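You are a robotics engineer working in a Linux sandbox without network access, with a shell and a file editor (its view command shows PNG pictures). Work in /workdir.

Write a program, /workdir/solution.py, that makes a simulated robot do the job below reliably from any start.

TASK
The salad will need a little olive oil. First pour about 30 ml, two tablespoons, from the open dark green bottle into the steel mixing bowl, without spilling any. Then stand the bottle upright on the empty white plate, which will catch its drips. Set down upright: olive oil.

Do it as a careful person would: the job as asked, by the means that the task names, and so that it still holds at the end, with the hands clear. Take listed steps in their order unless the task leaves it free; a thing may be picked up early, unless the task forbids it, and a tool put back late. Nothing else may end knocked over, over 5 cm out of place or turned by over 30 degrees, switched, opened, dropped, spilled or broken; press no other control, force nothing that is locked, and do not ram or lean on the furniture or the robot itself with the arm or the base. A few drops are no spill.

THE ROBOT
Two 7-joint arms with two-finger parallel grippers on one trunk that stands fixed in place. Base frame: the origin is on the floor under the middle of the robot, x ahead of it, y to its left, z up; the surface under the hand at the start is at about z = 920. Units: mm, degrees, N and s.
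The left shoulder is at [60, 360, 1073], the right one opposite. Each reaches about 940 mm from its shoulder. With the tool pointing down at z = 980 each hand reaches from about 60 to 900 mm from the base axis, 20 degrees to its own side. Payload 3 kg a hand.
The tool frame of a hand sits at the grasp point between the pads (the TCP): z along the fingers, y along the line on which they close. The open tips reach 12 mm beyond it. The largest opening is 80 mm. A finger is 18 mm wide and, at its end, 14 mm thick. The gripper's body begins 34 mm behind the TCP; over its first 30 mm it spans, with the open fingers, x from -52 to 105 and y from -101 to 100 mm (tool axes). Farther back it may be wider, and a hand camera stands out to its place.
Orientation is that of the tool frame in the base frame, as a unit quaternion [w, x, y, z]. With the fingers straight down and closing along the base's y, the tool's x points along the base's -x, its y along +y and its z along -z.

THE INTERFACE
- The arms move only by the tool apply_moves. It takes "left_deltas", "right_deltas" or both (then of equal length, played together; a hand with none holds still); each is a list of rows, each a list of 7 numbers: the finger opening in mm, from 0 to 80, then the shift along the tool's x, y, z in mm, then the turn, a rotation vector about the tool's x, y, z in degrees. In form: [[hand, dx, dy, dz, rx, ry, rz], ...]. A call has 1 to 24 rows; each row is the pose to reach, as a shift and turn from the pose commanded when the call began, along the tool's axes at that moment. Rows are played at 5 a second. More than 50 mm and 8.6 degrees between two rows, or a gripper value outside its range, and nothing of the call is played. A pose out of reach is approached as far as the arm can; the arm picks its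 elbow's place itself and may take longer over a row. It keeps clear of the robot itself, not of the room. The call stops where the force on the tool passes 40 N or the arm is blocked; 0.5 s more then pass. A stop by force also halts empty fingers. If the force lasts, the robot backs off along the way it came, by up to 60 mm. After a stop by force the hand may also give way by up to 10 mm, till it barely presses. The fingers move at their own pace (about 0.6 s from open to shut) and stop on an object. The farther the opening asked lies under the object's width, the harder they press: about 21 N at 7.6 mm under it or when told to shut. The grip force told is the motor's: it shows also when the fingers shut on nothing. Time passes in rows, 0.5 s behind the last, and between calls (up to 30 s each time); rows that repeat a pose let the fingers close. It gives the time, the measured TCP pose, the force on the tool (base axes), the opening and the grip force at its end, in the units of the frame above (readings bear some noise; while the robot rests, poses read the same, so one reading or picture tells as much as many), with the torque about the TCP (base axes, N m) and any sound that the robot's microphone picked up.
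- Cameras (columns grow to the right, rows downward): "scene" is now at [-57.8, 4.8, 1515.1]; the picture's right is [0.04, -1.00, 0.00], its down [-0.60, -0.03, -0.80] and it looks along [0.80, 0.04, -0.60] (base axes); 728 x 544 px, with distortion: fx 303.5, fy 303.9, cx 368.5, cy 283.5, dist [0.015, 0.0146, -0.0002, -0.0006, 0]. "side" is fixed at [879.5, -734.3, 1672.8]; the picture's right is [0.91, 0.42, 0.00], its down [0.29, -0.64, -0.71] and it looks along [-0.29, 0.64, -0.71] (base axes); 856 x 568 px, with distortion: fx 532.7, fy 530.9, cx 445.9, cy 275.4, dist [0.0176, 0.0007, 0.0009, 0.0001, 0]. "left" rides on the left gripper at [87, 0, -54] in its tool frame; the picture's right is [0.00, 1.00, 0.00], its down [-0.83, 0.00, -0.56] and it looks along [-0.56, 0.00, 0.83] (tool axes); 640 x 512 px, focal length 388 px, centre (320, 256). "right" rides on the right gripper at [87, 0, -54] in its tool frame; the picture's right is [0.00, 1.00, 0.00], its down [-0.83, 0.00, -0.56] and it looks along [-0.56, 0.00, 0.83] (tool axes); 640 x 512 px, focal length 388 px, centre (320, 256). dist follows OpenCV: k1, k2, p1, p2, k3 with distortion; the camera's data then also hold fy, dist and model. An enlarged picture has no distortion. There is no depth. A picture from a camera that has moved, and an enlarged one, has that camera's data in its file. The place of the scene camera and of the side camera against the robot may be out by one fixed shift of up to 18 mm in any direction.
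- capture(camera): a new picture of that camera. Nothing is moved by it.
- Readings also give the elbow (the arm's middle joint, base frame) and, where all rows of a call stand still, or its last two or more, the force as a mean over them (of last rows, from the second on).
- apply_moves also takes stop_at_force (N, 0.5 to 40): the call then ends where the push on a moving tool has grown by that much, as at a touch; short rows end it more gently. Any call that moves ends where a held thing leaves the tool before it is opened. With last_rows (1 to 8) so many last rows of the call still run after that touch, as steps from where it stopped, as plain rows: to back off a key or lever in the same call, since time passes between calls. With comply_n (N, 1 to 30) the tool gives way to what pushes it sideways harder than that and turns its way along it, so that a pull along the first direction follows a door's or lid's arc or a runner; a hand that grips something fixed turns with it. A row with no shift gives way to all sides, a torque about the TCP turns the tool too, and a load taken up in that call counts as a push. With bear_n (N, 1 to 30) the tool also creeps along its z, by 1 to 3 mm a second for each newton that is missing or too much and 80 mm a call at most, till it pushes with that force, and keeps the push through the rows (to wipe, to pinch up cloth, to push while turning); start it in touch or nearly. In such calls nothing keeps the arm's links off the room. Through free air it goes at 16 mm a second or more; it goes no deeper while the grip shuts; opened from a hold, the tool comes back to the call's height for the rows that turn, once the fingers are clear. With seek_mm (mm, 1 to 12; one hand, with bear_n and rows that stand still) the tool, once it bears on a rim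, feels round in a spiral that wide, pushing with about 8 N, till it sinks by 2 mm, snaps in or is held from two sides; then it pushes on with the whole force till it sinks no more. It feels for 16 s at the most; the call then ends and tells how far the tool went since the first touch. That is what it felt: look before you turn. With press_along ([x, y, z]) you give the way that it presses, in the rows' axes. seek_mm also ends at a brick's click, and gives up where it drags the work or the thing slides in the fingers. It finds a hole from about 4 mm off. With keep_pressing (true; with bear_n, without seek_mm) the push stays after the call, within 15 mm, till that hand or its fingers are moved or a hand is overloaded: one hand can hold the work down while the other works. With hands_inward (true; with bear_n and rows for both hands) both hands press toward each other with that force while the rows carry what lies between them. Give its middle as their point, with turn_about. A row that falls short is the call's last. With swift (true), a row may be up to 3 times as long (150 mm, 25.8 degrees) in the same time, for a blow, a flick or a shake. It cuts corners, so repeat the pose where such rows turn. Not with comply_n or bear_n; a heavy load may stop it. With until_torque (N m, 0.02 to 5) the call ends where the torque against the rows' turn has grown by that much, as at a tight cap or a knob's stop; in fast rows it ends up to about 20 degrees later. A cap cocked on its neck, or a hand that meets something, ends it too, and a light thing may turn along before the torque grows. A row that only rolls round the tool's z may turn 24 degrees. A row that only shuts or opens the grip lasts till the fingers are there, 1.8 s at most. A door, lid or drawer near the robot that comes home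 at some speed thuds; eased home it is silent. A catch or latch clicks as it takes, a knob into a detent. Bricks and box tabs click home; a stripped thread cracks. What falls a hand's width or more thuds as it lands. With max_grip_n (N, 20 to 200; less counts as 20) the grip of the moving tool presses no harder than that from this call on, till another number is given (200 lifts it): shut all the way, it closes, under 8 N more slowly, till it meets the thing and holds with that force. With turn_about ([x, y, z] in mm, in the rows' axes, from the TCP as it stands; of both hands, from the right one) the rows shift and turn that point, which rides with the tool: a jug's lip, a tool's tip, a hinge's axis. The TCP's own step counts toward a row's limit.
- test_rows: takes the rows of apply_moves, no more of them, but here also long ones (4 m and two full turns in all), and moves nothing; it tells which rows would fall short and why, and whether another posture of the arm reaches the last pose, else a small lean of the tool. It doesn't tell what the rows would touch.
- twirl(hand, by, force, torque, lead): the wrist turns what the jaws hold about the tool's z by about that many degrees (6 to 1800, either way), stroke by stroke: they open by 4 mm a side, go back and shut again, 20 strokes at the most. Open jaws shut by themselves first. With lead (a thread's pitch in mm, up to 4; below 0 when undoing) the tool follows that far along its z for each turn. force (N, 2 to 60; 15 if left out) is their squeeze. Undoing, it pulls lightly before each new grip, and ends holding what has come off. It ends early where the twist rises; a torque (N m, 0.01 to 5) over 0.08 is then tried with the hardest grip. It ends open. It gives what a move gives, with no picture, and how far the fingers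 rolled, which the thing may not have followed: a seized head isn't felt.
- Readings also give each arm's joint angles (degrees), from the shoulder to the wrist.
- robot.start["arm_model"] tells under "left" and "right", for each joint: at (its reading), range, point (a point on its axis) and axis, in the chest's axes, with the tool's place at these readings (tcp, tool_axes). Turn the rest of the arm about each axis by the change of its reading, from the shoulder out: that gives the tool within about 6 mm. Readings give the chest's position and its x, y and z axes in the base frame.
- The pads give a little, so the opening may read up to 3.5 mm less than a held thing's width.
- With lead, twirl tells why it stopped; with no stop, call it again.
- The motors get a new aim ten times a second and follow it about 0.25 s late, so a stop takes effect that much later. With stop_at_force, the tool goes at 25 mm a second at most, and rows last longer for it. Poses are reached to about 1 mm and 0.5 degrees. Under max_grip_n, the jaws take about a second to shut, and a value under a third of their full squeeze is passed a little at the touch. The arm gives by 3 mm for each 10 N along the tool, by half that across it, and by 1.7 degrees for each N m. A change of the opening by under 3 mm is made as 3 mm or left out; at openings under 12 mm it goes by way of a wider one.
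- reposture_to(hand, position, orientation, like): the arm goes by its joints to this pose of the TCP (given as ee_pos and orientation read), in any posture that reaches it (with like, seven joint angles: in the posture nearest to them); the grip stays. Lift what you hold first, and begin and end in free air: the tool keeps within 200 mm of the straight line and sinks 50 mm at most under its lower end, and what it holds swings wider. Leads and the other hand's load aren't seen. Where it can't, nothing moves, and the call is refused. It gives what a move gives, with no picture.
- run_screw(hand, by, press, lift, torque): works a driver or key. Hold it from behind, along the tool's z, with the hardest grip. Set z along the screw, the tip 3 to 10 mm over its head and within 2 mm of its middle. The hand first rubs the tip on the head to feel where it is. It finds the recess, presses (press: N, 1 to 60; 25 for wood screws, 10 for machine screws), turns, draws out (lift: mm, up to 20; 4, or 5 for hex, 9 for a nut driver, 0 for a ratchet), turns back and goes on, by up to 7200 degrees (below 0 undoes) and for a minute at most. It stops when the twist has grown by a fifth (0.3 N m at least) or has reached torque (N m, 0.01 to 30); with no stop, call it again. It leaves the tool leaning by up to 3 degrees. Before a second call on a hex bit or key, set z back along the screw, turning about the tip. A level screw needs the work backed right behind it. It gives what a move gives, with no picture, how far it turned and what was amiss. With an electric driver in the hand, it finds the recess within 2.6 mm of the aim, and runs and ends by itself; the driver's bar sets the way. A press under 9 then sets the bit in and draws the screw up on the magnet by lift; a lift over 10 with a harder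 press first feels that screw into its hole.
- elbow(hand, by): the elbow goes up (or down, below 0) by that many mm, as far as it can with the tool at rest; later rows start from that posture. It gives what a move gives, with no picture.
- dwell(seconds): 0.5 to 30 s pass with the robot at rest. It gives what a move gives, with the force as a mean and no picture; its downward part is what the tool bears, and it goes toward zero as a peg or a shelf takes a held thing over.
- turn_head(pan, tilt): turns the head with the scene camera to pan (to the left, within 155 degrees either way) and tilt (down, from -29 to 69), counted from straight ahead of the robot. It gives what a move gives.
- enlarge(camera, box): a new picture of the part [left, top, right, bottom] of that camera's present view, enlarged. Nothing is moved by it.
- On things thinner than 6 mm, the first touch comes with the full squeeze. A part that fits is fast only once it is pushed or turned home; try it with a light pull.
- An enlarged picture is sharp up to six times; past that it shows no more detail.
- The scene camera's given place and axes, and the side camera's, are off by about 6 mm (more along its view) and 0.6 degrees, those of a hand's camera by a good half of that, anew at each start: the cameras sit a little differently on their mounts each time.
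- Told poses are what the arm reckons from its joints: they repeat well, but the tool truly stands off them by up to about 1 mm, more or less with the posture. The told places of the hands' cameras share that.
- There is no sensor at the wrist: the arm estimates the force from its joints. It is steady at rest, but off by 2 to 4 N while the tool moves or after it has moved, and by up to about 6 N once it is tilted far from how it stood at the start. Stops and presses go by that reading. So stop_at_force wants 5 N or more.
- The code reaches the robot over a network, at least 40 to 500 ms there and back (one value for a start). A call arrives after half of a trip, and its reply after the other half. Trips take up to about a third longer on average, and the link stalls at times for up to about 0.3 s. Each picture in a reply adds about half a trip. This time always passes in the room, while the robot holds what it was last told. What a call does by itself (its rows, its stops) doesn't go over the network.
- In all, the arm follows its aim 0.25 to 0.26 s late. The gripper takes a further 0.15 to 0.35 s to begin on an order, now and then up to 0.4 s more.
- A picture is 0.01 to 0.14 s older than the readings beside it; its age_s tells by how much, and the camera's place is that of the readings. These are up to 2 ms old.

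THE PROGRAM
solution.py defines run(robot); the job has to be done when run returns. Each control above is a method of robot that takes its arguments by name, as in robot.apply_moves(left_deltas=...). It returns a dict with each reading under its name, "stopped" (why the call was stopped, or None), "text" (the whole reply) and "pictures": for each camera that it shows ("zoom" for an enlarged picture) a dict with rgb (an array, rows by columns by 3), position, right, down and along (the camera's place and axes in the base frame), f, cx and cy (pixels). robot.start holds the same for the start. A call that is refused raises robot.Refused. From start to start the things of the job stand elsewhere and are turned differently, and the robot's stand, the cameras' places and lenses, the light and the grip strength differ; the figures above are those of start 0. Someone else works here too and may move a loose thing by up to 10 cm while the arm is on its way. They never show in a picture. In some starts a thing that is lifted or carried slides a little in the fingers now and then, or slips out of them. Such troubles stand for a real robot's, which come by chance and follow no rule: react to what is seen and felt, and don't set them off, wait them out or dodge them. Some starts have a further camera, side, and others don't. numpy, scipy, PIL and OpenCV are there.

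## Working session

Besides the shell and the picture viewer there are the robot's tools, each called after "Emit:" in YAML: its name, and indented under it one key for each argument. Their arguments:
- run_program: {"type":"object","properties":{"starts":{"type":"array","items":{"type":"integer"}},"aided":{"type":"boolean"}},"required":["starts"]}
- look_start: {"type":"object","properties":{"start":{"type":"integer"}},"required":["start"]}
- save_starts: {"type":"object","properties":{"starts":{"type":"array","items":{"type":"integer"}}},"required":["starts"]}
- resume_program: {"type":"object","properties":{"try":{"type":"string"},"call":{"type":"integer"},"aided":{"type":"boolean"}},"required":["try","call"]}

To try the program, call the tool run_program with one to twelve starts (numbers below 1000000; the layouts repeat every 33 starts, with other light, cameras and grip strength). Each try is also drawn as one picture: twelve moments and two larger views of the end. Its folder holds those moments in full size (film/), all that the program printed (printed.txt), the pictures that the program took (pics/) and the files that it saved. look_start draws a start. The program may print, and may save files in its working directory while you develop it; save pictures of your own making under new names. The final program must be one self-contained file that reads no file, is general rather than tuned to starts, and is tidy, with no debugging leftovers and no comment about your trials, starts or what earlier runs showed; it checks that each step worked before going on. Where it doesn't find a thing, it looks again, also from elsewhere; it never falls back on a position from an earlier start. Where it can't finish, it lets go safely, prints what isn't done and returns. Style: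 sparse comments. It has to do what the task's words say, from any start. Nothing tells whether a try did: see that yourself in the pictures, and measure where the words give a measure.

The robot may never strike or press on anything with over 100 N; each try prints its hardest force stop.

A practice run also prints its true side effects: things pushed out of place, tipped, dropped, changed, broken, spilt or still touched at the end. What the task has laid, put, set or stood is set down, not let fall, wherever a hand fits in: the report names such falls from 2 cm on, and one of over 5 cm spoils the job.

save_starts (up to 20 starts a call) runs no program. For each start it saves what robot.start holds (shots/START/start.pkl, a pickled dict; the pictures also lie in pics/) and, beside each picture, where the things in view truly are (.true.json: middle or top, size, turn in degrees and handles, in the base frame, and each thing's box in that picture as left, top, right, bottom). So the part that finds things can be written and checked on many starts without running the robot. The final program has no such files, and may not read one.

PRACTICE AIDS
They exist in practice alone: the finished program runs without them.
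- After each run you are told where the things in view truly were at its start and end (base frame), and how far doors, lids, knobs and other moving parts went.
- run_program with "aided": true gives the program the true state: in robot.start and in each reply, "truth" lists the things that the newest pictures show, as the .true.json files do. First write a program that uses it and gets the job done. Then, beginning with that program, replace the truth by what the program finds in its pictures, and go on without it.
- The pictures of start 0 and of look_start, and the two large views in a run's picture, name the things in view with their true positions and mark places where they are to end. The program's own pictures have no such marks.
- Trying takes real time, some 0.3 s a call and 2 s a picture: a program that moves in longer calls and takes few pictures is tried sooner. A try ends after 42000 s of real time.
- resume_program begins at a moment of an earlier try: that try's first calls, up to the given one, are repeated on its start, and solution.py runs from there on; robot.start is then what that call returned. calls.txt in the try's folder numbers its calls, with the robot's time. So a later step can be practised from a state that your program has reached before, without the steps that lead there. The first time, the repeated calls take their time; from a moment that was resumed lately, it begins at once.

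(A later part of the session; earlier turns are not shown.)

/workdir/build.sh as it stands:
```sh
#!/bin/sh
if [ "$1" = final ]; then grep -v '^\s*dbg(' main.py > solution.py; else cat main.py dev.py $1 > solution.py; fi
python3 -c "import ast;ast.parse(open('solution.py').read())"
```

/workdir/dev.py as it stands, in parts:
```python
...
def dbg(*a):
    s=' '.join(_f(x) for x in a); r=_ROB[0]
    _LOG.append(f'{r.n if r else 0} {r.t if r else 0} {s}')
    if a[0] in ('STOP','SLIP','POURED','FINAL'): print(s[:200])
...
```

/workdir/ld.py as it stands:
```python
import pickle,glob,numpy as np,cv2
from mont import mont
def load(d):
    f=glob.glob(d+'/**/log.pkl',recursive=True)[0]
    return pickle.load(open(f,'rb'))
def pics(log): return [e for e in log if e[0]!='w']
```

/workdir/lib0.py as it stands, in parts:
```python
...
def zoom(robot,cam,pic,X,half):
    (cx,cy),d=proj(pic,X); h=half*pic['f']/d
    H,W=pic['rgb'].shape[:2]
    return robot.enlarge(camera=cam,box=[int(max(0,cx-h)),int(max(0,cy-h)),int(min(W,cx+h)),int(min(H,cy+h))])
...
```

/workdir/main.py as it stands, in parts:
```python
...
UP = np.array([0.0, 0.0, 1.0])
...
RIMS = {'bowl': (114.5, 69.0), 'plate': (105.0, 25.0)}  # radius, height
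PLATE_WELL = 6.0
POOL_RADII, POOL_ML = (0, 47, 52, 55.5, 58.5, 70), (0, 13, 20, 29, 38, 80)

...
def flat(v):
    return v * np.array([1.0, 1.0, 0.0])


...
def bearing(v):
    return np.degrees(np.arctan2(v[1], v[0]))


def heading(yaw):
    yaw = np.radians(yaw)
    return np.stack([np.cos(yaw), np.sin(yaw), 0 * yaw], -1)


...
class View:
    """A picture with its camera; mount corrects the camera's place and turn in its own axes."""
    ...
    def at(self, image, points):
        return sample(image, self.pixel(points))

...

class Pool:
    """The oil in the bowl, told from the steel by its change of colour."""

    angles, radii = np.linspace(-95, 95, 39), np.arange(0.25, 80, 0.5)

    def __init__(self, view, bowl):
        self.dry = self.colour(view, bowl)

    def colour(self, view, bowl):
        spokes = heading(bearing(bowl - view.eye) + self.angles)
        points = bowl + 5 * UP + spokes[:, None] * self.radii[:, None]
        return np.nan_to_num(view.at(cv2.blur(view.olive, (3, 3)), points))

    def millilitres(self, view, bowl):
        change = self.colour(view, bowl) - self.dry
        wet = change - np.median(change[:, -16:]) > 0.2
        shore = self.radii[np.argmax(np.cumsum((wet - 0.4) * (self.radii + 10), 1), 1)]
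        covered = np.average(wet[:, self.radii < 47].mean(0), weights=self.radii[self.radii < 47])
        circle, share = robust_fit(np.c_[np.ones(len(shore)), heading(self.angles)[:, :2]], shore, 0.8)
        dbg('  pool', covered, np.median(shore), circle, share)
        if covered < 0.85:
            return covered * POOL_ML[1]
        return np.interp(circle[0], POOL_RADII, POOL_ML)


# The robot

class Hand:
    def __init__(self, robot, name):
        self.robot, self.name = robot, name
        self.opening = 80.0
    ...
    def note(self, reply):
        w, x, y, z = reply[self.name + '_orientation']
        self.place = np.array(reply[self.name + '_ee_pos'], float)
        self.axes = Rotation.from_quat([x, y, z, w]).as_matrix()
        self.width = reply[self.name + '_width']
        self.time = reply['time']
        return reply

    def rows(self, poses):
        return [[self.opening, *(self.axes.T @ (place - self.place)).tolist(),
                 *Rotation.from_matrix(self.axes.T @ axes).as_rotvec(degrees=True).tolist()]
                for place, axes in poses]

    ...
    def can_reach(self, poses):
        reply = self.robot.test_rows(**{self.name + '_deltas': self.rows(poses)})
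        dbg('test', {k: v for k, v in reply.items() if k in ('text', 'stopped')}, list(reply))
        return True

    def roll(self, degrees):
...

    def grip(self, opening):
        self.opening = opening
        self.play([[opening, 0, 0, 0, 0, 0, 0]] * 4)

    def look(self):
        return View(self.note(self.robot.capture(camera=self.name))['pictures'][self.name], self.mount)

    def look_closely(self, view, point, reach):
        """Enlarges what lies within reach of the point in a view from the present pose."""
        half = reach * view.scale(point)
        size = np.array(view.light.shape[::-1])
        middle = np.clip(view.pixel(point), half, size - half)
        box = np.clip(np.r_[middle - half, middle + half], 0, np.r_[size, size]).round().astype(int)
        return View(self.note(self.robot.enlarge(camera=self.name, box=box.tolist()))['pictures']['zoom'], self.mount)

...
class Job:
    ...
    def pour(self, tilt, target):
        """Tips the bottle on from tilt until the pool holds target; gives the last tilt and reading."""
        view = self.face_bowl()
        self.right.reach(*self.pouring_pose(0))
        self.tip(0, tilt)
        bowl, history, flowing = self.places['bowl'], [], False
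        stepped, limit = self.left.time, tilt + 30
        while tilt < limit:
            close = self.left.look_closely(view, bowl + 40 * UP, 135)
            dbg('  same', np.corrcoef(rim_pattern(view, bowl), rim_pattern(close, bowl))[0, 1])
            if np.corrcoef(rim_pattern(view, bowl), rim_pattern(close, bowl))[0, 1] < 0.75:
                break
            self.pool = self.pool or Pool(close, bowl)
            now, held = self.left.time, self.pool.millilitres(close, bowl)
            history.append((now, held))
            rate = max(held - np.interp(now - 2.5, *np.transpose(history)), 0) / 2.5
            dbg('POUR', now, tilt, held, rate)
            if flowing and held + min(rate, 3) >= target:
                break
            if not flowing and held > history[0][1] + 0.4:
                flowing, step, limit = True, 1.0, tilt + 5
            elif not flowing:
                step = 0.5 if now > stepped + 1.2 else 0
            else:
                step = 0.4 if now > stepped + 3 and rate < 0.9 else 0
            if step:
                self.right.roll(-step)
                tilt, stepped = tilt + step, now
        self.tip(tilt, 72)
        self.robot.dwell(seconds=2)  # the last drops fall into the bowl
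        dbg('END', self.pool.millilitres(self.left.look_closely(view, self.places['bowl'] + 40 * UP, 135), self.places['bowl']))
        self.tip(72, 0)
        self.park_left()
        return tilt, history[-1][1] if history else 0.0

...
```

```bash
cd /workdir && python3 - <<'E'
s=open('main.py').read()
s=s.replace("return View(self.note(self.robot.capture(camera=self.name))['pictures'][self.name], self.mount)","return View(self.robot.capture(camera=self.name)['pictures'][self.name], self.mount)")
s=s.replace("return View(self.note(self.robot.enlarge(camera=self.name, box=box.tolist()))['pictures']['zoom'], self.mount)","return View(self.robot.enlarge(camera=self.name, box=box.tolist())['pictures']['zoom'], self.mount)")
s=s.replace("""        reply = self.robot.test_rows(**{self.name + '_deltas': self.rows(poses)})
        dbg('test', {k: v for k, v in reply.items() if k in ('text', 'stopped')}, list(reply))
        return True
""","""        answer = self.robot.test_rows(**{self.name + '_deltas': self.rows(poses)})['text']
        dbg('test', answer)
        return answer.startswith('every row is in reach')
""")
s=s.replace("""    def grip(self, opening):""","""    def wait(self, seconds):
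        self.note(self.robot.dwell(seconds=seconds))

    def grip(self, opening):""")
s=s.replace("stepped, limit = self.left.time, tilt + 30","stepped, limit = self.right.time, tilt + 30")
s=s.replace("now, held = self.left.time, self.pool","now, held = self.right.time, self.pool")
s=s.replace("""                tilt, stepped = tilt + step, now
""","""                tilt, stepped = tilt + step, now
            else:
                self.right.wait(0.5)
""")
s=s.replace("self.robot.dwell(seconds=2)  # the last","self.right.wait(2)  # the last")
open('main.py','w').write(s)
E
./build.sh
```

```text
(no output)
```

Emit:
run_program:
  starts: [33]
  aided: true

```text
start 33: the program ran to its end; ended at 142 s after 101 calls; force stops 0; side effects: none; picture: runs/010_start33/film.png
truly, at the start (base frame, mm): olive oil bottle middle [730.0, -113.0, 1034.0], turned 112.0 degrees; steel mixing bowl middle [730.0, -333.0, 955.0], turned -4.0 degrees; salad plate middle [747.0, 207.0, 932.0], turned -72.0 degrees
truly, at the end (base frame, mm): olive oil bottle middle [748.0, 203.0, 1040.0], turned 128.0 degrees; steel mixing bowl middle [730.0, -333.0, 955.0], turned -4.0 degrees; salad plate middle [747.0, 207.0, 932.0], turned -72.0 degrees; tall glass middle [730.0, 535.0, 995.0], turned -90.0 degrees; lemon middle [800.0, 470.0, 948.0], turned -50.0 degrees; bottle cap middle [894.0, 653.0, 1121.0], turned -65.0 degrees
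truly, parts that move: top end island unit drawer slides from 0 (shut) to 475 (open) mm: 0 at the start, 0 to 0 on the way, 0 at the end; second end island unit drawer slides from 0 (shut) to 475 (open) mm: 0 at the start, 0 to 0 on the way, 0 at the end
POURED 170.52 138.06 32.46 27.95
STOP right stopped in row 9 (right hand): the force on the tool changed by as much as was asked; the commanded pose now lies on the row's line, as far along as the tool got
FINAL [746.03 204.5  926.  ] [747.84 204.13 920.  ]
```

View /workdir/runs/010_start33/film.png

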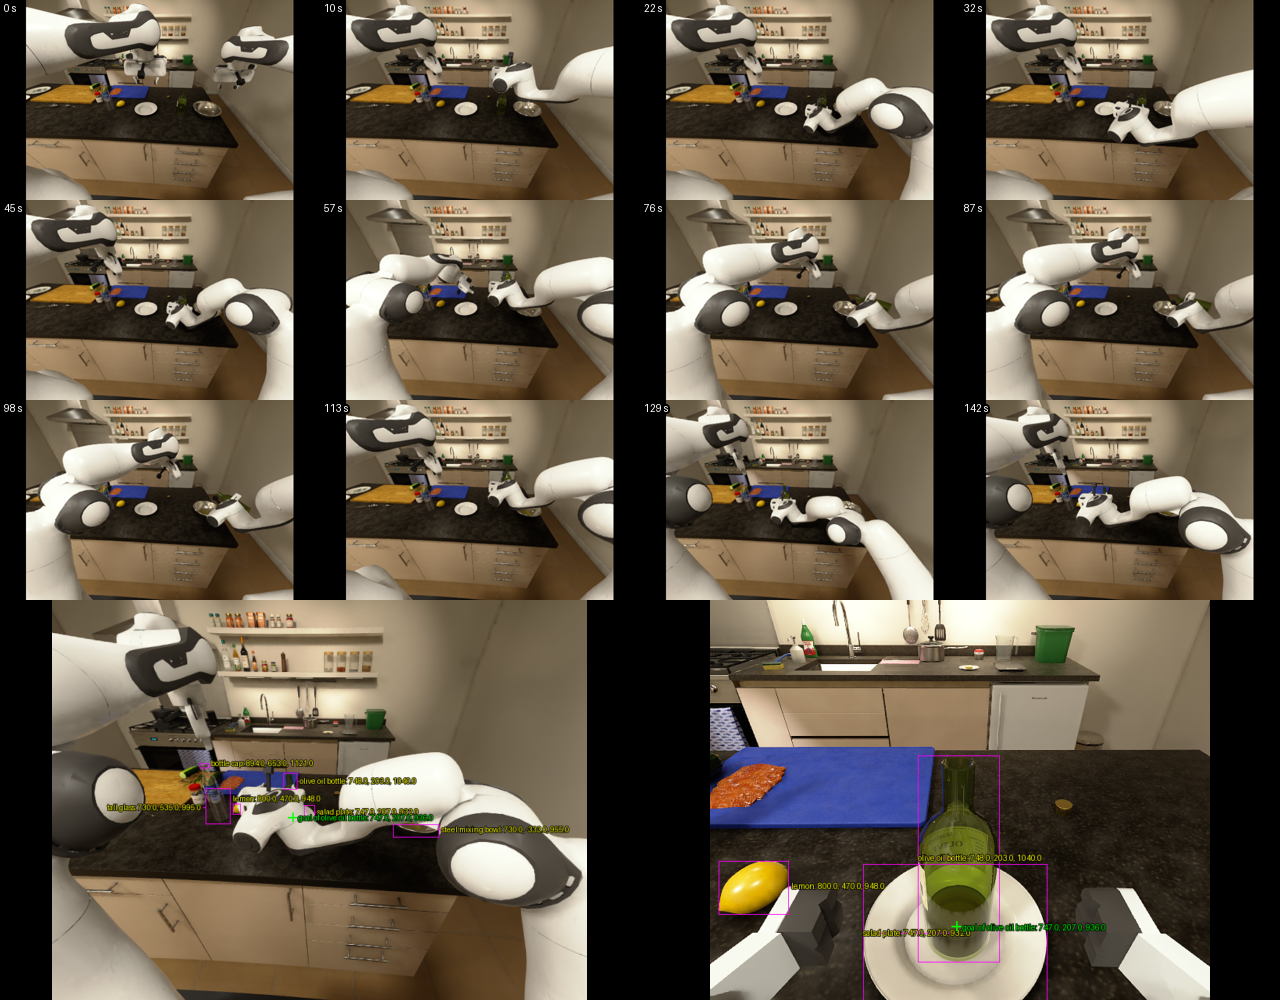

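```bash
cd /workdir && grep -v ' go ' runs/010_start33/log.txt | sed -n '13,400p' | grep -v '   q ' | cut -c1-130
```

```text
6 10.4 test every row is in reach
10 15.7   truth [730.0, -113.0, 1034.0] 0
10 15.7   bottle [ 728.05 -111.53  919.41] 0.95
10 15.7 stage 230 [ 728.05 -111.53  920.  ] [ 0.   -4.51 -6.32]
12 18.5   truth [730.0, -113.0, 1034.0] 0
12 18.5   bottle [ 746.2  -122.54  920.13] 0.66
12 18.5 stage 150 [ 746.2  -122.54  920.  ] [ 0.    4.06 20.83]
14 22.2   truth [730.0, -113.0, 1034.0] 0
14 22.2   near [ 731.37 -114.86  918.69] 0.70
14 22.2 stage 65 [ 731.37 -114.86  920.  ] [  0.    -2.08 -16.57]
17 26.9 test every row is in reach
21 32.5   truth [730.0, -113.0, 1034.0] 0
21 32.5   bottle [ 728.08 -111.87  919.23] 0.96
21 32.5 stage 230 [ 728.08 -111.87  920.  ] [ 0.   -1.69 -4.11]
23 35.2   truth [730.0, -113.0, 1034.0] 0
23 35.2   bottle [ 729.24 -112.67  918.37] 0.96
23 35.2 stage 150 [ 729.24 -112.67  920.  ] [0.   0.35 1.37]
25 38.5   truth [730.0, -113.0, 1034.0] 0
25 38.5   near [ 728.89 -112.58  919.08] 0.95
25 38.5 stage 65 [ 728.89 -112.58  920.  ] [ 0.    0.04 -0.36]
27 40.8   truth [730.0, -113.0, 1034.0] 0
27 40.8   near [ 729.14 -112.64  919.03] 0.76
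27 40.8 stage 26 [ 729.14 -112.64  920.  ] [ 0.   -0.03  0.25]
30 44.8   truth [730.0, -113.0, 1034.0] 0
30 44.8 hold [-102.21    0.18    6.77] 0.85 80.00
33 49.1   truth [730.0, -113.0, 1049.0] 0
33 49.1 hold [-101.9     0.46    6.46] 0.72 76.60
36 53.5   truth [726.0, -122.0, 1222.0] 0
36 53.5 hold [-102.06    0.22    6.14] 0.76 76.60
38 57.4   truth [726.0, -122.0, 1222.0] 0
39 57.4   level [2.33 0.01] 0.92
39 57.4   level [51.1 -0. ] 0.91
40 57.4   level [2.29 0.01] 0.95
40 57.4   level [51.08  0.  ] 0.89
40 57.4 OIL [170.47, 170.57]
43 65.4   truth [630.0, -442.0, 1171.0] 0
43 65.4   rim bowl [ 729.34 -335.62  115.22] 0.61
46 71.1   same 0.98
46 71.1   pool 0.00 0.25 [ 0.25 -0.   -0.  ] 1.00
46 71.1 POUR 71.10 89.97 0.00 0.00
48 73.0   same 0.98
48 73.0   pool 0.00 0.25 [ 0.25 -0.   -0.  ] 1.00
48 73.0 POUR 73.00 89.97 0.00 0.00
50 74.6   same 0.98
50 74.6   pool 0.00 0.25 [ 0.25 -0.   -0.  ] 1.00
50 74.6 POUR 74.60 90.47 0.00 0.00
52 76.2   same 0.98
52 76.2   pool 0.00 0.25 [ 0.25 -0.   -0.  ] 1.00
52 76.2 POUR 76.20 90.97 0.00 0.00
54 77.8   same 0.98
54 77.8   pool 0.00 0.25 [ 0.25 -0.   -0.  ] 1.00
54 77.8 POUR 77.80 91.47 0.00 0.00
56 79.5   same 0.98
56 79.5   pool 0.00 0.25 [ 0.25 -0.   -0.  ] 1.00
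56 79.5 POUR 79.50 91.97 0.00 0.00
58 81.0   same 0.98
58 81.0   pool 0.00 0.25 [ 0.25 -0.   -0.  ] 1.00
58 81.0 POUR 81.00 92.47 0.00 0.00
60 82.6   same 0.98
60 82.6   pool 0.00 0.25 [ 0.25 -0.   -0.  ] 1.00
60 82.6 POUR 82.60 92.97 0.00 0.00
62 84.2   same 0.98
62 84.2   pool 0.00 0.25 [ 0.25 -0.   -0.  ] 1.00
62 84.2 POUR 84.20 93.47 0.00 0.00
64 85.8   same 0.98
64 85.8   pool 0.00 0.25 [ 0.25 -0.   -0.  ] 1.00
64 85.8 POUR 85.80 93.97 0.00 0.00
66 87.4   same 0.98
66 87.4   pool 0.00 0.25 [ 0.25 -0.   -0.  ] 1.00
66 87.4 POUR 87.40 94.47 0.00 0.00
68 89.0   same 0.98
68 89.0   pool 0.00 0.25 [ 0.25 -0.   -0.  ] 1.00
68 89.0 POUR 89.00 94.97 0.03 0.01
70 90.6   same 0.98
70 90.6   pool 0.22 13.25 [ 21.26  -9.11 -19.79] 0.28
70 90.6 POUR 90.60 95.47 2.91 1.16
72 92.2   same 0.98
72 92.2   pool 0.52 49.75 [ 30.4   11.86 -22.33] 0.46
72 92.2 POUR 92.20 96.47 6.81 2.21
74 94.1   same 0.98
74 94.1   pool 0.82 54.75 [42.9  11.3  -9.84] 0.44
74 94.1 POUR 94.10 96.47 10.69 2.13
76 96.0   same 0.98
76 96.0   pool 0.95 54.25 [55.09  0.45 -3.22] 0.79
76 96.0 POUR 96.00 96.47 27.95 7.39
79 101.2   pool 1.00 55.25 [56.05 -1.59 -0.41] 0.92
79 101.2 END 30.66
83 112.6   truth [728.0, -123.0, 1214.0] 0
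83 112.6 hold [-110.8     0.47    8.63] 0.75 76.00
85 116.6   truth [728.0, -123.0, 1214.0] 0
86 116.6   level [2.31 0.02] 0.98
86 116.6   level [43.08  0.  ] 0.92
87 116.6   level [2.29 0.02] 0.97
87 116.6   level [43.13  0.  ] 0.93
87 116.6 OIL [137.92, 138.20]
87 116.6 POURED 170.52 138.06 32.46 27.95
89 121.6   truth [728.0, -123.0, 1214.0] 0
89 121.6   rim plate [748.02 204.   106.89] 1.00
89 121.6 FOUND plate [748.02 204.   920.  ]
91 126.3   truth [750.0, 203.0, 1145.0] 0
91 126.3   rim plate [747.87 204.41 106.57] 0.70
92 126.3   truth [750.0, 203.0, 1145.0] 0
92 126.3 hold [-110.43    1.      8.38] 0.64 76.00
94 132.0 STOP right stopped in row 9 (right hand): the force on the tool changed by as much as was asked; the commanded pose now l
95 132.0   truth [748.0, 203.0, 1040.0] 0
95 132.0 hold [-114.78    0.12    9.08] 0.73 76.00
95 132.0 down stopped in row 9 (right hand): the force on the tool changed by as much as was asked; the commanded pose now lies on
100 140.5   truth [748.0, 203.0, 1040.0] 0
100 140.5   bottle [746.03 204.5  924.95] 0.63
101 140.5   truth [748.0, 203.0, 1040.0] 0
101 140.5   rim plate [747.84 204.13 106.74] 0.96
101 140.5 FINAL [746.03 204.5  926.  ] [747.84 204.13 920.  ]
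```

```bash
cd /workdir && ls runs/010_start33/pics/*.png | xargs -n1 basename | tr '\n' ' '; cat mont.py; cat t3.py | head -20
```

```text
000_left.png 000_right.png 000_scene.png 000_side.png 003_right.png 005_left.png 013_right.png 015_right.png 018_right.png 027_right.png 029_right.png 032_right.png 034_right.png 038_right.png 041_right.png 045_right.png 048_left.png 049_zoom.png 050_zoom.png 054_left.png 058_zoom.png 060_zoom.png 062_zoom.png 065_zoom.png 067_zoom.png 069_zoom.png 071_zoom.png 074_zoom.png 076_zoom.png 078_zoom.png 081_zoom.png 083_zoom.png 085_zoom.png 087_zoom.png 090_zoom.png 092_zoom.png 096_zoom.png 102_right.png 104_left.png 105_zoom.png 106_zoom.png 109_left.png 111_left.png 112_right.png 116_right.png 122_right.png 123_left.png import sys,cv2,numpy as np,os
def mont(files,out,cols=3,w=640,gain=1.0,labels=None):
    ims=[]
    for i,f in enumerate(files):
        im=cv2.imread(f) if isinstance(f,str) else f
        if gain!=1: im=(255*(im/255.)**(1/gain)).astype(np.uint8)
        h=int(w*0.8)
        s=min(w/im.shape[1],h/im.shape[0])
        im=cv2.resize(im,None,fx=s,fy=s,interpolation=cv2.INTER_AREA if s<1 else cv2.INTER_CUBIC)
        c=np.zeros((h,w,3),np.uint8); c[:im.shape[0],:im.shape[1]]=im[:h,:w]
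        lab=labels[i] if labels else (os.path.basename(f) if isinstance(f,str) else str(i))
        cv2.putText(c,lab,(4,16),0,0.5,(0,255,255),1)
        ims.append(c)
    while len(ims)%cols: ims.append(np.zeros_like(ims[0]))
    cv2.imwrite(out,np.vstack([np.hstack(ims[i:i+cols]) for i in range(0,len(ims),cols)]))
if __name__=='__main__':
    mont(sys.argv[5:],sys.argv[1],int(sys.argv[2]),int(sys.argv[3]),float(sys.argv[4]))
import pickle,json,sys,time,glob,numpy as np,ast,re
from vis import *
from mont import mont
np.set_printoptions(precision=1,suppress=True,linewidth=200)
def lp(f):
    d=json.load(open(f[:-4]+'.json')); d['rgb']=cv2.imread(f)[...,::-1].copy(); return d
if __name__=='__main__':
  out=[]
  for i in range(20):
    s=pickle.load(open(f'shots/{i}/start.pkl','rb'))
    for c in ('left','right'): sh,q=camera_mount([View(s['pictures'][c])]); out.append([*sh,q])
  out=np.array(out); print(out.mean(0),out.std(0),np.sort(out[:,6])[:5]*100,np.abs(out).max(0))
  ims=[]
  for i in range(1,13):
    fs=sorted(glob.glob(f'runs/006_start{i}/pics/*right.png')); P=[lp(f) for f in fs]
    tr=[np.array(ast.literal_eval(m)) for m in re.findall(r"'centre': (\[.*?\])",open(f'runs/006_start{i}/printed.txt').read())]
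    sh,q=camera_mount([View(p) for p in P[:2]]); o=f'{i:2d}'
    for k in (1,2):
        v=View(P[k],sh); b=tr[k-1].copy(); b[2]=920
        fw=unit(v.axes[2]*[1,1,0]); B=np.array([fw,np.cross(UP,fw),UP])
```

```bash
cd /workdir && P=runs/010_start33/pics && python3 mont.py view/a.png 4 400 1.0 $P/015_right.png $P/048_left.png $P/050_zoom.png $P/054_left.png $P/081_zoom.png $P/083_zoom.png $P/085_zoom.png $P/087_zoom.png $P/090_zoom.png $P/092_zoom.png $P/096_zoom.png $P/106_zoom.png
```

```text
(no output)
```

View /workdir/view/a.png

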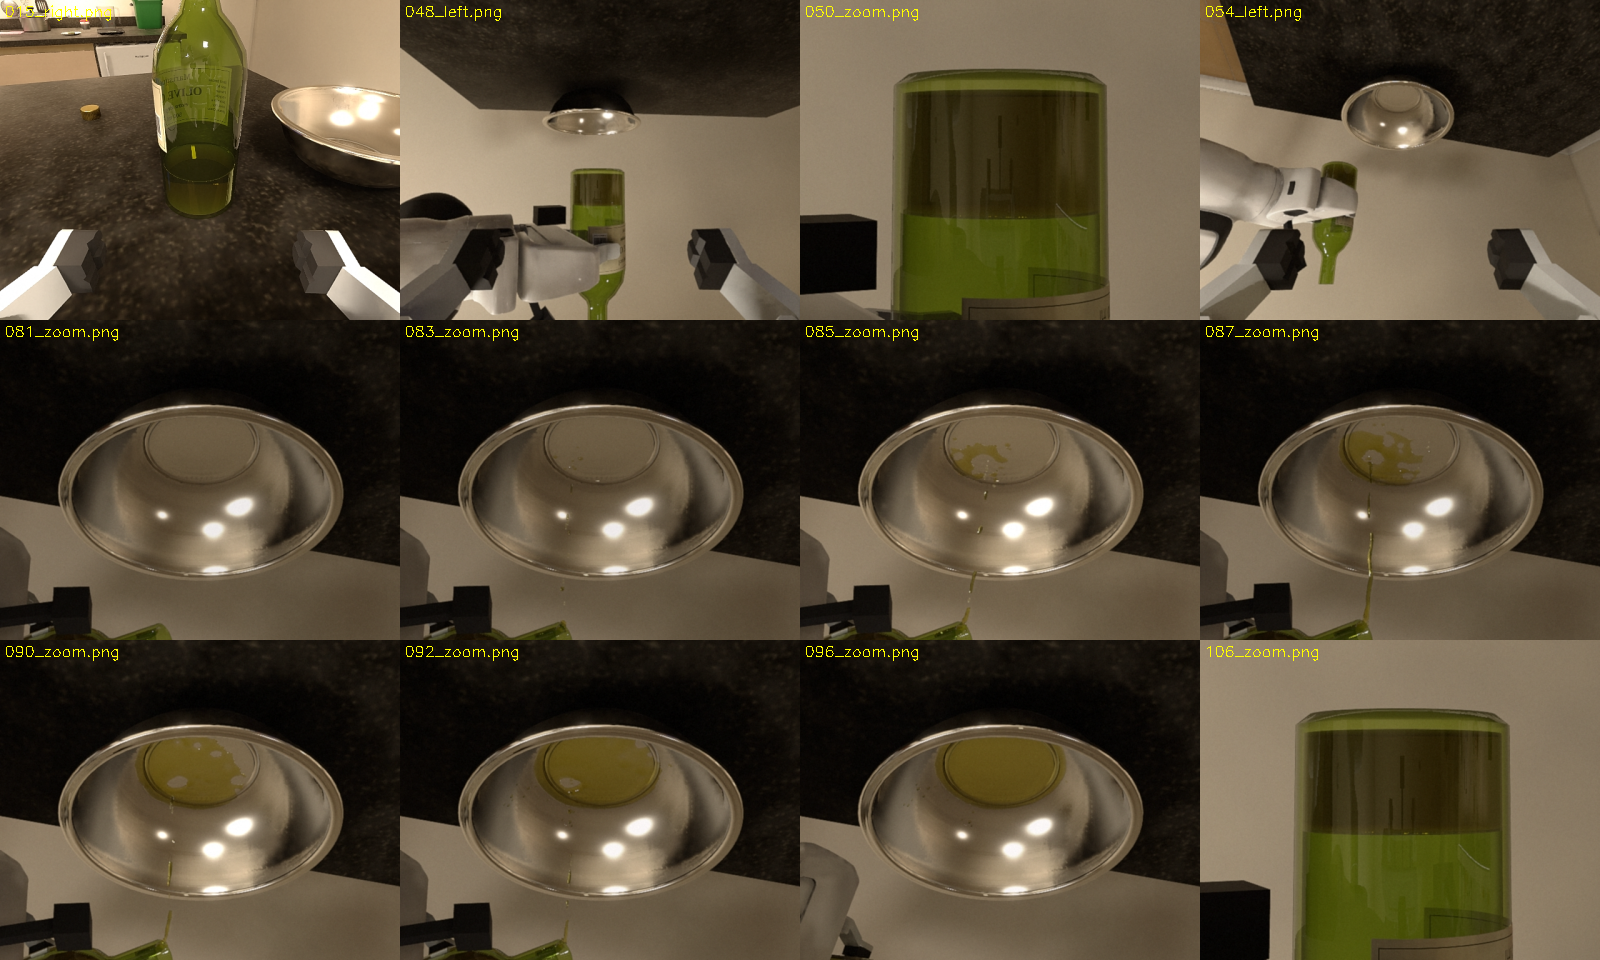

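```bash
cd /workdir && cat > slide.py <<'E'
import pickle,sys,numpy as np
from scipy.spatial.transform import Rotation as R
np.set_printoptions(precision=1,suppress=True,linewidth=200)
c=pickle.load(open(sys.argv[1]+'/calls.pkl','rb'))
P=None;last=None
for n,k,kw,r in c:
    if 'right_ee_pos' in r:
        w,x,y,z=r['right_orientation']; A=R.from_quat([x,y,z,w]).as_matrix(); P=np.array(r['right_ee_pos']); rr=r
    for o in r.get('truth',[]):
        if 'olive' in o['name'] and P is not None and rr['right_gripper_force']>5:
            d=A.T@(np.array(o['centre'])-P)
            print(n,k,rr['time'],d,'tilt',o['tilt'],'roll %.2f'%np.degrees(np.arccos(A[2,0])),'q7',rr['right_joint angles'][6],'w',rr['right_width'],'g',rr['right_gripper_force'],'F',rr.get('right_mean force',rr['right_ft_force']),'z',P[2])
E
python3 slide.py runs/010_start33 | cut -c1-170; python3 - <<'E'
import pickle
c=pickle.load(open('/workdir/runs/010_start33/calls.pkl','rb'))
for n,k,kw,r in c:
    if n in (46,47,94,95): print(n,k,r.get('truth'), r.get('right_ee_pos'))
E
```

```text
31 apply_moves 47.7 [12.4  0.2  6.7] tilt 0 roll nan q7 -36.9 w 76.6 g 43.0 F [-1.97, -0.33, -0.14] z 1021.6
32 apply_moves 49.1 [12.4  0.3  7.1] tilt 0 roll nan q7 -38.1 w 76.6 g 43.1 F [-1.5, 1.1, -6.6] z 1036.6
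33 capture 49.1 [12.4  0.3  7.1] tilt 0 roll nan q7 -38.1 w 76.6 g 43.1 F [-1.5, 1.1, -6.6] z 1036.6
34 apply_moves 52.0 [12.4 -0.   6.6] tilt 0 roll nan q7 -48.1 w 76.6 g 43.3 F [-1.0, 0.4, -5.4] z 1146.6
35 apply_moves 53.5 [11.9  0.7  6.9] tilt 0 roll 0.00 q7 -54.8 w 76.6 g 42.9 F [-1.2, 0.3, -6.3] z 1210.1
36 capture 53.5 [11.9 -0.2  6.5] tilt 0 roll 0.00 q7 -54.8 w 76.6 g 42.9 F [-1.2, 0.3, -6.3] z 1210.1
37 apply_moves 57.4 [12.1  0.1  6.5] tilt 0 roll 0.00 q7 -54.7 w 76.6 g 43.3 F [-0.6, 0.2, -6.8] z 1209.9
38 capture 57.4 [12.1  0.1  6.5] tilt 0 roll 0.00 q7 -54.7 w 76.6 g 43.3 F [-0.6, 0.2, -6.8] z 1209.9
39 enlarge 57.4 [12.1  0.1  6.5] tilt 0 roll 0.00 q7 -54.7 w 76.6 g 43.3 F [-0.6, 0.2, -6.8] z 1209.9
40 enlarge 57.4 [12.1  0.1  6.5] tilt 0 roll 0.00 q7 -54.7 w 76.6 g 43.3 F [-0.6, 0.2, -6.8] z 1209.9
41 apply_moves 63.0 [6.2 0.5 9.7] tilt 0 roll 0.18 q7 -43.0 w 76.0 g 40.8 F [-1.4, 2.3, -7.7] z 1164.8
42 apply_moves 65.4 [ 6.1 -0.1  9.1] tilt 0 roll 0.00 q7 -43.0 w 76.0 g 40.9 F [-1.5, 2.4, -7.0] z 1164.9
43 capture 65.4 [ 6.1 -0.1  9.1] tilt 0 roll 0.00 q7 -43.0 w 76.0 g 40.9 F [-1.5, 2.4, -7.0] z 1164.9
44 apply_moves 67.2 [ 6.4 -0.   8.8] tilt 0 roll nan q7 -43.0 w 76.0 g 40.2 F [-0.7, 1.7, -7.6] z 1164.6
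45 apply_moves 71.1 [3.  0.2 9.5] tilt 90 roll 89.64 q7 -124.8 w 76.0 g 40.4 F [-1.4, 1.6, -7.1] z 1105.8
46 enlarge 71.1 [ 3.  -0.8  9.5] tilt 89 roll 89.64 q7 -124.8 w 76.0 g 40.4 F [-1.4, 1.6, -7.1] z 1105.8
47 dwell 73.0 [3.1 0.5 9.6] tilt 89 roll 89.46 q7 -124.7 w 76.0 g 39.9 F [-1.32, 1.45, -7.61] z 1105.5
48 enlarge 73.0 [3.1 0.5 9.6] tilt 89 roll 89.46 q7 -124.7 w 76.0 g 39.9 F [-1.32, 1.45, -7.61] z 1105.5
49 apply_moves 74.6 [ 3.1 -0.5  9.4] tilt 90 roll 89.97 q7 -125.2 w 76.0 g 40.4 F [-1.4, 1.5, -8.0] z 1105.5
50 enlarge 74.6 [3.1 0.5 9.4] tilt 90 roll 89.97 q7 -125.2 w 76.0 g 40.4 F [-1.4, 1.5, -8.0] z 1105.5
51 apply_moves 76.2 [ 3.1 -0.3  9.2] tilt 90 roll 90.61 q7 -125.6 w 76.0 g 40.0 F [-1.2, 1.4, -7.9] z 1105.3
52 enlarge 76.2 [ 3.1 -0.3  9.2] tilt 90 roll 90.61 q7 -125.6 w 76.0 g 40.0 F [-1.2, 1.4, -7.9] z 1105.3
53 apply_moves 77.8 [ 2.8 -0.   9.2] tilt 91 roll 91.05 q7 -126.1 w 76.0 g 40.7 F [-0.5, 1.5, -7.7] z 1105.1
54 enlarge 77.8 [ 2.8 -0.   9.2] tilt 91 roll 91.05 q7 -126.1 w 76.0 g 40.7 F [-0.5, 1.5, -7.7] z 1105.1
55 apply_moves 79.5 [2.9 0.1 8.9] tilt 92 roll 91.63 q7 -126.8 w 76.0 g 40.2 F [-1.3, 2.6, -8.2] z 1106.0
56 enlarge 79.5 [2.2 0.  8.2] tilt 92 roll 91.63 q7 -126.8 w 76.0 g 40.2 F [-1.3, 2.6, -8.2] z 1106.0
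57 apply_moves 81.0 [ 3.9 -0.3  9.4] tilt 92 roll 92.14 q7 -127.2 w 76.0 g 40.5 F [-1.3, 1.6, -7.2] z 1105.4
58 enlarge 81.0 [3.8 0.7 9.4] tilt 92 roll 92.14 q7 -127.2 w 76.0 g 40.5 F [-1.3, 1.6, -7.2] z 1105.4
59 apply_moves 82.6 [ 3.9 -0.2  9.3] tilt 93 roll 92.62 q7 -127.7 w 76.0 g 40.7 F [-0.7, 1.6, -7.6] z 1105.4
60 enlarge 82.6 [ 3.9 -0.2  9.3] tilt 93 roll 92.62 q7 -127.7 w 76.0 g 40.7 F [-0.7, 1.6, -7.6] z 1105.4
61 apply_moves 84.2 [3.2 0.6 9.7] tilt 93 roll 93.22 q7 -128.3 w 76.0 g 40.7 F [-1.6, 2.2, -7.8] z 1105.6
62 enlarge 84.2 [ 4.  -0.4  9.1] tilt 93 roll 93.22 q7 -128.3 w 76.0 g 40.7 F [-1.6, 2.2, -7.8] z 1105.6
63 apply_moves 85.8 [3.1 0.  9.7] tilt 94 roll 93.70 q7 -128.8 w 76.0 g 41.0 F [-1.2, 1.7, -7.9] z 1105.2
64 enlarge 85.8 [3.1 0.  9.7] tilt 94 roll 93.70 q7 -128.8 w 76.0 g 41.0 F [-1.2, 1.7, -7.9] z 1105.2
65 apply_moves 87.4 [3.1 0.1 9.7] tilt 94 roll 94.21 q7 -129.3 w 76.0 g 40.6 F [-1.6, 1.3, -7.8] z 1105.1
66 enlarge 87.4 [3.1 0.1 9.7] tilt 94 roll 94.21 q7 -129.3 w 76.0 g 40.6 F [-1.6, 1.3, -7.8] z 1105.1
67 apply_moves 89.0 [3.1 0.2 9.6] tilt 95 roll 94.73 q7 -129.9 w 76.0 g 40.9 F [-1.6, 0.9, -6.9] z 1105.1
68 enlarge 89.0 [3.1 0.2 9.6] tilt 95 roll 94.73 q7 -129.9 w 76.0 g 40.9 F [-1.6, 0.9, -6.9] z 1105.1
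69 apply_moves 90.6 [ 3.  -0.2  9. ] tilt 95 roll 95.30 q7 -130.4 w 76.0 g 40.6 F [-1.3, 2.2, -7.4] z 1105.5
70 enlarge 90.6 [ 3.  -0.2  9. ] tilt 95 roll 95.30 q7 -130.4 w 76.0 g 40.6 F [-1.3, 2.2, -7.4] z 1105.5
71 apply_moves 92.2 [ 2.9 -0.3  9.1] tilt 96 roll 96.24 q7 -131.4 w 76.0 g 41.0 F [-2.2, 2.1, -7.7] z 1105.6
72 enlarge 92.2 [ 2.9 -0.3  9.1] tilt 96 roll 96.24 q7 -131.4 w 76.0 g 41.0 F [-2.2, 2.1, -7.7] z 1105.6
73 dwell 94.1 [ 3.  -0.5  9.1] tilt 96 roll 96.24 q7 -131.4 w 76.0 g 40.4 F [-2.13, 2.32, -7.55] z 1105.8
74 enlarge 94.1 [ 3.  -0.5  9.1] tilt 96 roll 96.24 q7 -131.4 w 76.0 g 40.4 F [-2.13, 2.32, -7.55] z 1105.8
75 dwell 96.0 [ 2.9 -0.5  9.1] tilt 96 roll 96.24 q7 -131.4 w 76.0 g 40.9 F [-2.13, 2.34, -7.47] z 1105.8
76 enlarge 96.0 [ 2.9 -0.5  9.1] tilt 96 roll 96.24 q7 -131.4 w 76.0 g 40.9 F [-2.13, 2.34, -7.47] z 1105.8
77 apply_moves 98.4 [3.4 0.5 9.6] tilt 72 roll 71.89 q7 -107.8 w 76.0 g 40.5 F [-1.6, 0.5, -7.1] z 1110.5
78 dwell 101.2 [3.3 0.4 9.9] tilt 72 roll 72.18 q7 -107.9 w 76.0 g 40.4 F [-1.97, 1.2, -7.03] z 1110.6
79 enlarge 101.2 [3.3 0.4 9.9] tilt 72 roll 72.18 q7 -107.9 w 76.0 g 40.4 F [-1.97, 1.2, -7.03] z 1110.6
80 apply_moves 105.2 [3.4 0.2 9.4] tilt 0 roll 0.24 q7 -43.2 w 76.0 g 40.7 F [-0.5, 1.0, -7.1] z 1165.6
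81 apply_moves 108.7 [3.7 0.2 9.2] tilt 0 roll 0.08 q7 -42.7 w 76.0 g 40.6 F [-1.9, 0.2, -7.0] z 1165.3
82 apply_moves 112.6 [3.9 0.5 9.5] tilt 0 roll 0.18 q7 -54.5 w 76.0 g 40.4 F [-1.2, 0.7, -5.2] z 1210.1
83 capture 112.6 [3.9 0.5 9.5] tilt 0 roll 0.18 q7 -54.5 w 76.0 g 40.4 F [-1.2, 0.7, -5.2] z 1210.1
84 apply_moves 116.6 [3.8 0.2 9.4] tilt 0 roll 0.18 q7 -54.5 w 76.0 g 41.1 F [-0.7, 0.3, -5.2] z 1210.2
85 capture 116.6 [3.8 0.2 9.4] tilt 0 roll 0.18 q7 -54.5 w 76.0 g 41.1 F [-0.7, 0.3, -5.2] z 1210.2
86 enlarge 116.6 [3.8 0.2 9.4] tilt 0 roll 0.18 q7 -54.5 w 76.0 g 41.1 F [-0.7, 0.3, -5.2] z 1210.2
87 enlarge 116.6 [3.8 0.2 9.4] tilt 0 roll 0.18 q7 -54.5 w 76.0 g 41.1 F [-0.7, 0.3, -5.2] z 1210.2
88 apply_moves 121.6 [3.9 0.2 9.1] tilt 0 roll 0.18 q7 -54.5 w 76.0 g 40.2 F [-1.2, 0.4, -5.4] z 1210.1
89 capture 121.6 [3.9 0.2 9.1] tilt 0 roll 0.18 q7 -54.5 w 76.0 g 40.2 F [-1.2, 0.4, -5.4] z 1210.1
90 apply_moves 126.3 [3.5 0.6 9. ] tilt 0 roll 0.41 q7 -66.8 w 76.0 g 40.4 F [-1.2, -0.6, -5.0] z 1141.5
91 capture 126.3 [3.5 0.6 9. ] tilt 0 roll 0.41 q7 -66.8 w 76.0 g 40.4 F [-1.2, -0.6, -5.0] z 1141.5
92 capture 126.3 [3.5 0.6 9. ] tilt 0 roll 0.41 q7 -66.8 w 76.0 g 40.4 F [-1.2, -0.6, -5.0] z 1141.5
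93 apply_moves 129.4 [3.7 0.1 9.2] tilt 0 roll 0.33 q7 -59.8 w 76.0 g 40.3 F [-1.2, 1.3, -4.6] z 1051.4
94 apply_moves 132.0 [-0.4  0.9  9.3] tilt 0 roll 0.00 q7 -58.5 w 76.0 g 40.2 F [-0.8, -0.1, -2.3] z 1040.4
95 capture 132.0 [-0.4  0.9  9.3] tilt 0 roll 0.00 q7 -58.5 w 76.0 g 40.2 F [-0.8, -0.1, -2.3] z 1040.4
46 enlarge [{'name': 'olive oil bottle', 'centre': [630.0, -442.0, 1105.0], 'size': [78.0, 78.0, 228.0], 'yaw': 136.0, 'tilt': 89, 'foot_top_z': [1050.0, 1161.0]}, {'name': 'steel mixing bowl', 'centre': [730.0, -333.0, 955.0], 'size': [231.0, 228.0, 70.0], 'yaw': -4.0, 'tilt': 0, 'foot_top_z': [920.0, 990.0]}, {'name': 'salad plate', 'centre': [747.0, 207.0, 932.0], 'size': [210.0, 207.0, 25.0], 'yaw': -72.0, 'tilt': 0, 'foot_top_z': [920.0, 945.0]}, {'name': 'top end island unit drawer', 'centre': [657.0, -160.0, 788.0], 'handles': [[412.0, -160.0, 806.0]], 'moves': 'slides', 'axis': [-1.0, 0.0, 0.0], 'now': 0.0, 'shut_open': [0.0, 475.0]}] None
47 dwell [{'name': 'olive oil bottle', 'centre': [630.0, -442.0, 1106.0], 'size': [78.0, 78.0, 228.0], 'yaw': 136.0, 'tilt': 89, 'foot_top_z': [1050.0, 1161.0]}, {'name': 'steel mixing bowl', 'centre': [730.0, -333.0, 955.0], 'size': [231.0, 228.0, 70.0], 'yaw': -4.0, 'tilt': 0, 'foot_top_z': [920.0, 990.0]}, {'name': 'salad plate', 'centre': [747.0, 207.0, 932.0], 'size': [210.0, 207.0, 25.0], 'yaw': -72.0, 'tilt': 0, 'foot_top_z': [920.0, 945.0]}, {'name': 'top end island unit drawer', 'centre': [657.0, -160.0, 788.0], 'handles': [[412.0, -160.0, 806.0]], 'moves': 'slides', 'axis': [-1.0, 0.0, 0.0], 'now': 0.0, 'shut_open': [0.0, 475.0]}] [620.9, -437.7, 1105.5]
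94 apply_moves [{'name': 'olive oil bottle', 'centre': [748.0, 203.0, 1040.0], 'size': [78.0, 78.0, 228.0], 'yaw': 128.0, 'tilt': 0, 'foot_top_z': [926.0, 1154.0]}, {'name': 'steel mixing bowl', 'centre': [730.0, -333.0, 955.0], 'size': [231.0, 228.0, 70.0], 'yaw': -4.0, 'tilt': 0, 'foot_top_z': [920.0, 990.0]}, {'name': 'salad plate', 'centre': [747.0, 207.0, 932.0], 'size': [210.0, 207.0, 25.0], 'yaw': -72.0, 'tilt': 0, 'foot_top_z': [920.0, 945.0]}, {'name': 'lemon', 'centre': [800.0, 470.0, 948.0], 'size': [84.0, 58.0, 57.0], 'yaw': -50.0, 'tilt': 0, 'foot_top_z': [920.0, 977.0]}, {'name': 'tall glass', 'centre': [730.0, 535.0, 995.0], 'size': [64.0, 62.0, 150.0], 'yaw': -90.0, 'tilt': 0, 'foot_top_z': [920.0, 1070.0]}, {'name': 'oil bottle cap', 'centre': [1000.0, 0.0, 929.0], 'size': [32.0, 32.0, 18.0], 'yaw': -90.0, 'tilt': 0, 'foot_top_z': [920.0, 938.0]}, {'name': 'bottle cap', 'centre': [894.0, 653.0, 1121.0], 'size': [30.0, 30.0, 15.0], 'yaw': -65.0, 'tilt': 0, 'foot_top_z': [1113.0, 1128.0]}] [738.7, 204.1, 1040.4]
95 capture [{'name': 'olive oil bottle', 'centre': [748.0, 203.0, 1040.0], 'size': [78.0, 78.0, 228.0], 'yaw': 128.0, 'tilt': 0, 'foot_top_z': [926.0, 1154.0]}, {'name': 'steel mixing bowl', 'centre': [730.0, -333.0, 955.0], 'size': [231.0, 228.0, 70.0], 'yaw': -4.0, 'tilt': 0, 'foot_top_z': [920.0, 990.0]}, {'name': 'salad plate', 'centre': [747.0, 207.0, 932.0], 'size': [210.0, 207.0, 25.0], 'yaw': -72.0, 'tilt': 0, 'foot_top_z': [920.0, 945.0]}, {'name': 'lemon', 'centre': [800.0, 470.0, 948.0], 'size': [84.0, 58.0, 57.0], 'yaw': -50.0, 'tilt': 0, 'foot_top_z': [920.0, 977.0]}, {'name': 'tall glass', 'centre': [730.0, 535.0, 995.0], 'size': [64.0, 62.0, 150.0], 'yaw': -90.0, 'tilt': 0, 'foot_top_z': [920.0, 1070.0]}, {'name': 'oil bottle cap', 'centre':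 [1000.0, 0.0, 929.0], 'size': [32.0, 32.0, 18.0], 'yaw': -90.0, 'tilt': 0, 'foot_top_z': [920.0, 938.0]}, {'name': 'bottle cap', 'centre': [894.0, 653.0, 1121.0], 'size': [30.0, 30.0, 15.0], 'yaw': -65.0, 'tilt': 0, 'foot_top_z': [1113.0, 1128.0]}] None/workdir/slide.py:12: RuntimeWarning: invalid value encountered in arccos
  print(n,k,rr['time'],d,'tilt',o['tilt'],'roll %.2f'%np.degrees(np.arccos(A[2,0])),'q7',rr['right_joint angles'][6],'w',rr['right_width'],'g',rr['right_gripper_force'],'F',rr.get('right_mean force',rr['right_ft_force']),'z',P[2])
```

```bash
cd /workdir && python3 - <<'E'
s=open('main.py').read()
a=s.index("class Pool:"); b=s.index("# The robot\n")
s=s[:a]+'''class Pool:
    """The oil in the bowl, told from the steel by its change of colour."""

    radii = np.arange(0.25, 80, 0.5)

    def __init__(self, view, bowl):
        points = self.points(view, bowl)
        light = view.at(view.light, points)
        self.dry = view.at(view.olive, points)
        self.matt = light < np.nanmedian(light) + 0.6

    def points(self, view, bowl):
        spokes = heading(bearing(bowl - view.eye) + np.arange(0, 360, 3))
        return bowl + 5 * UP + spokes[:, None] * self.radii[:, None]

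    def millilitres(self, view, bowl):
        points = self.points(view, bowl)
        radius, height = RIMS['bowl']
        at_rim = points + (view.eye - points) * (height - 5) / (view.eye[2] - points[..., 2:])
        change = view.at(view.olive, points) - self.dry
        seen = self.matt & np.isfinite(change) & (np.linalg.norm(flat(at_rim - bowl), axis=-1) < radius - 12)
        change -= np.median(change[:, -20:][seen[:, -20:]])
        wet = seen & (cv2.blur(np.nan_to_num(change), (3, 1)) > 0.2)
        share = wet.sum(0) / np.maximum(seen.sum(0), 1)
        area = np.pi * (share * self.radii)[:-20].sum() / 100
        dbg('  pool', area, np.sqrt(area * 100 / np.pi), seen.mean(), np.median(change[wet]) if wet.any() else 0)
        return np.interp(area, POOL_CM2, POOL_ML)


'''+s[b:]
s=s.replace("POOL_RADII, POOL_ML = (0, 47, 52, 55.5, 58.5, 70), (0, 13, 20, 29, 38, 80)","POOL_CM2, POOL_ML = (0, 80, 97, 108, 150), (0, 22, 31, 41, 80)  # the pool's area and what it holds")
open('main.py','w').write(s)
E
cat > t9.py <<'E'
import sys,glob,json,numpy as np,cv2
import main; from main import *
from mont import mont
def lp(f):
    d=json.load(open(f[:-4]+'.json')); d['rgb']=cv2.imread(f)[...,::-1].copy(); return d
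out=[]
main.dbg=lambda *a: out.append(a)
for run,bowl,mount in (('010_start33',[729.34,-335.62,920],[1.89,1.76,0.49,.04,-.04,.14]),):
    fs=[f for f in sorted(glob.glob(f'runs/{run}/pics/*zoom.png')) if json.load(open(f[:-4]+'.json'))['along'][2]<-0.4]
    bowl=np.array(bowl); P=None
    for f in fs:
        v=View(lp(f),np.array(mount))
        P=P or Pool(v,bowl)
        ml=P.millilitres(v,bowl); print(f[-12:],np.round(out[-1][1:],2),round(ml,1))
E
python3 t9.py | tail -9; cat t8.py | head -40
```

```text
076_zoom.png [0.   0.   0.82 0.  ] 0.0
078_zoom.png [0.   0.   0.82 0.  ] 0.0
081_zoom.png [0.   0.   0.82 0.  ] 0.0
083_zoom.png [0.28 2.96 0.82 0.23] 0.1
085_zoom.png [10.51 18.29  0.82  0.38] 2.9
087_zoom.png [36.73 34.19  0.82  0.44] 10.1
090_zoom.png [72.41 48.01  0.82  0.55] 19.9
092_zoom.png [91.31 53.91  0.82  0.61] 28.0
096_zoom.png [97.26 55.64  0.82  0.63] 31.2
import solution as S, numpy as np, pickle, json
from ld import load,mont
ims=[]
for d in ("007_start1",'007_start3','007_start12','008_start2'):
    log=[e for e in load('runs/'+d) if e[0]!='w']; pool=None
    for e in log:
        v=S.View(e[1])
        if e[0] in('level0','level1','bottom'):
            o=[o for o in e[2] if 'olive' in o['name']][0]; foot=np.array(o['centre'])-114*S.UP
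            print(d,e[0],S.oil_in_bottle(v,foot),S._LOG[-2:])
        if e[0]=='survey': print([S.find(v,k) for k in ('bowl','plate','bottle')]); ims.append(e[1]['rgb'][...,::-1].copy())
        if e[0]=='plate':
            o=[o for o in e[2] if 'plate' in o['name']][0]; print(S.fit_rim(v,'plate',np.array(o['centre'])+[3,3,0],0.5),S._LOG[-1]); ims.append(e[1]['rgb'][...,::-1].copy())
        if e[0]in('bowlwide','ref','end','end2'):
            w=np.array([o for o in e[2] if 'bowl' in o['name']][0]['centre']); w[2]=920; S.fit_rim(v,'bowl',w); print(e[0],w,S._LOG[-1])
            if e[0] in ('bowlwide','end'): ims.append(e[1]['rgb'][...,::-1].copy())
mont(ims,'view/m.png',4,480,1.2)
```

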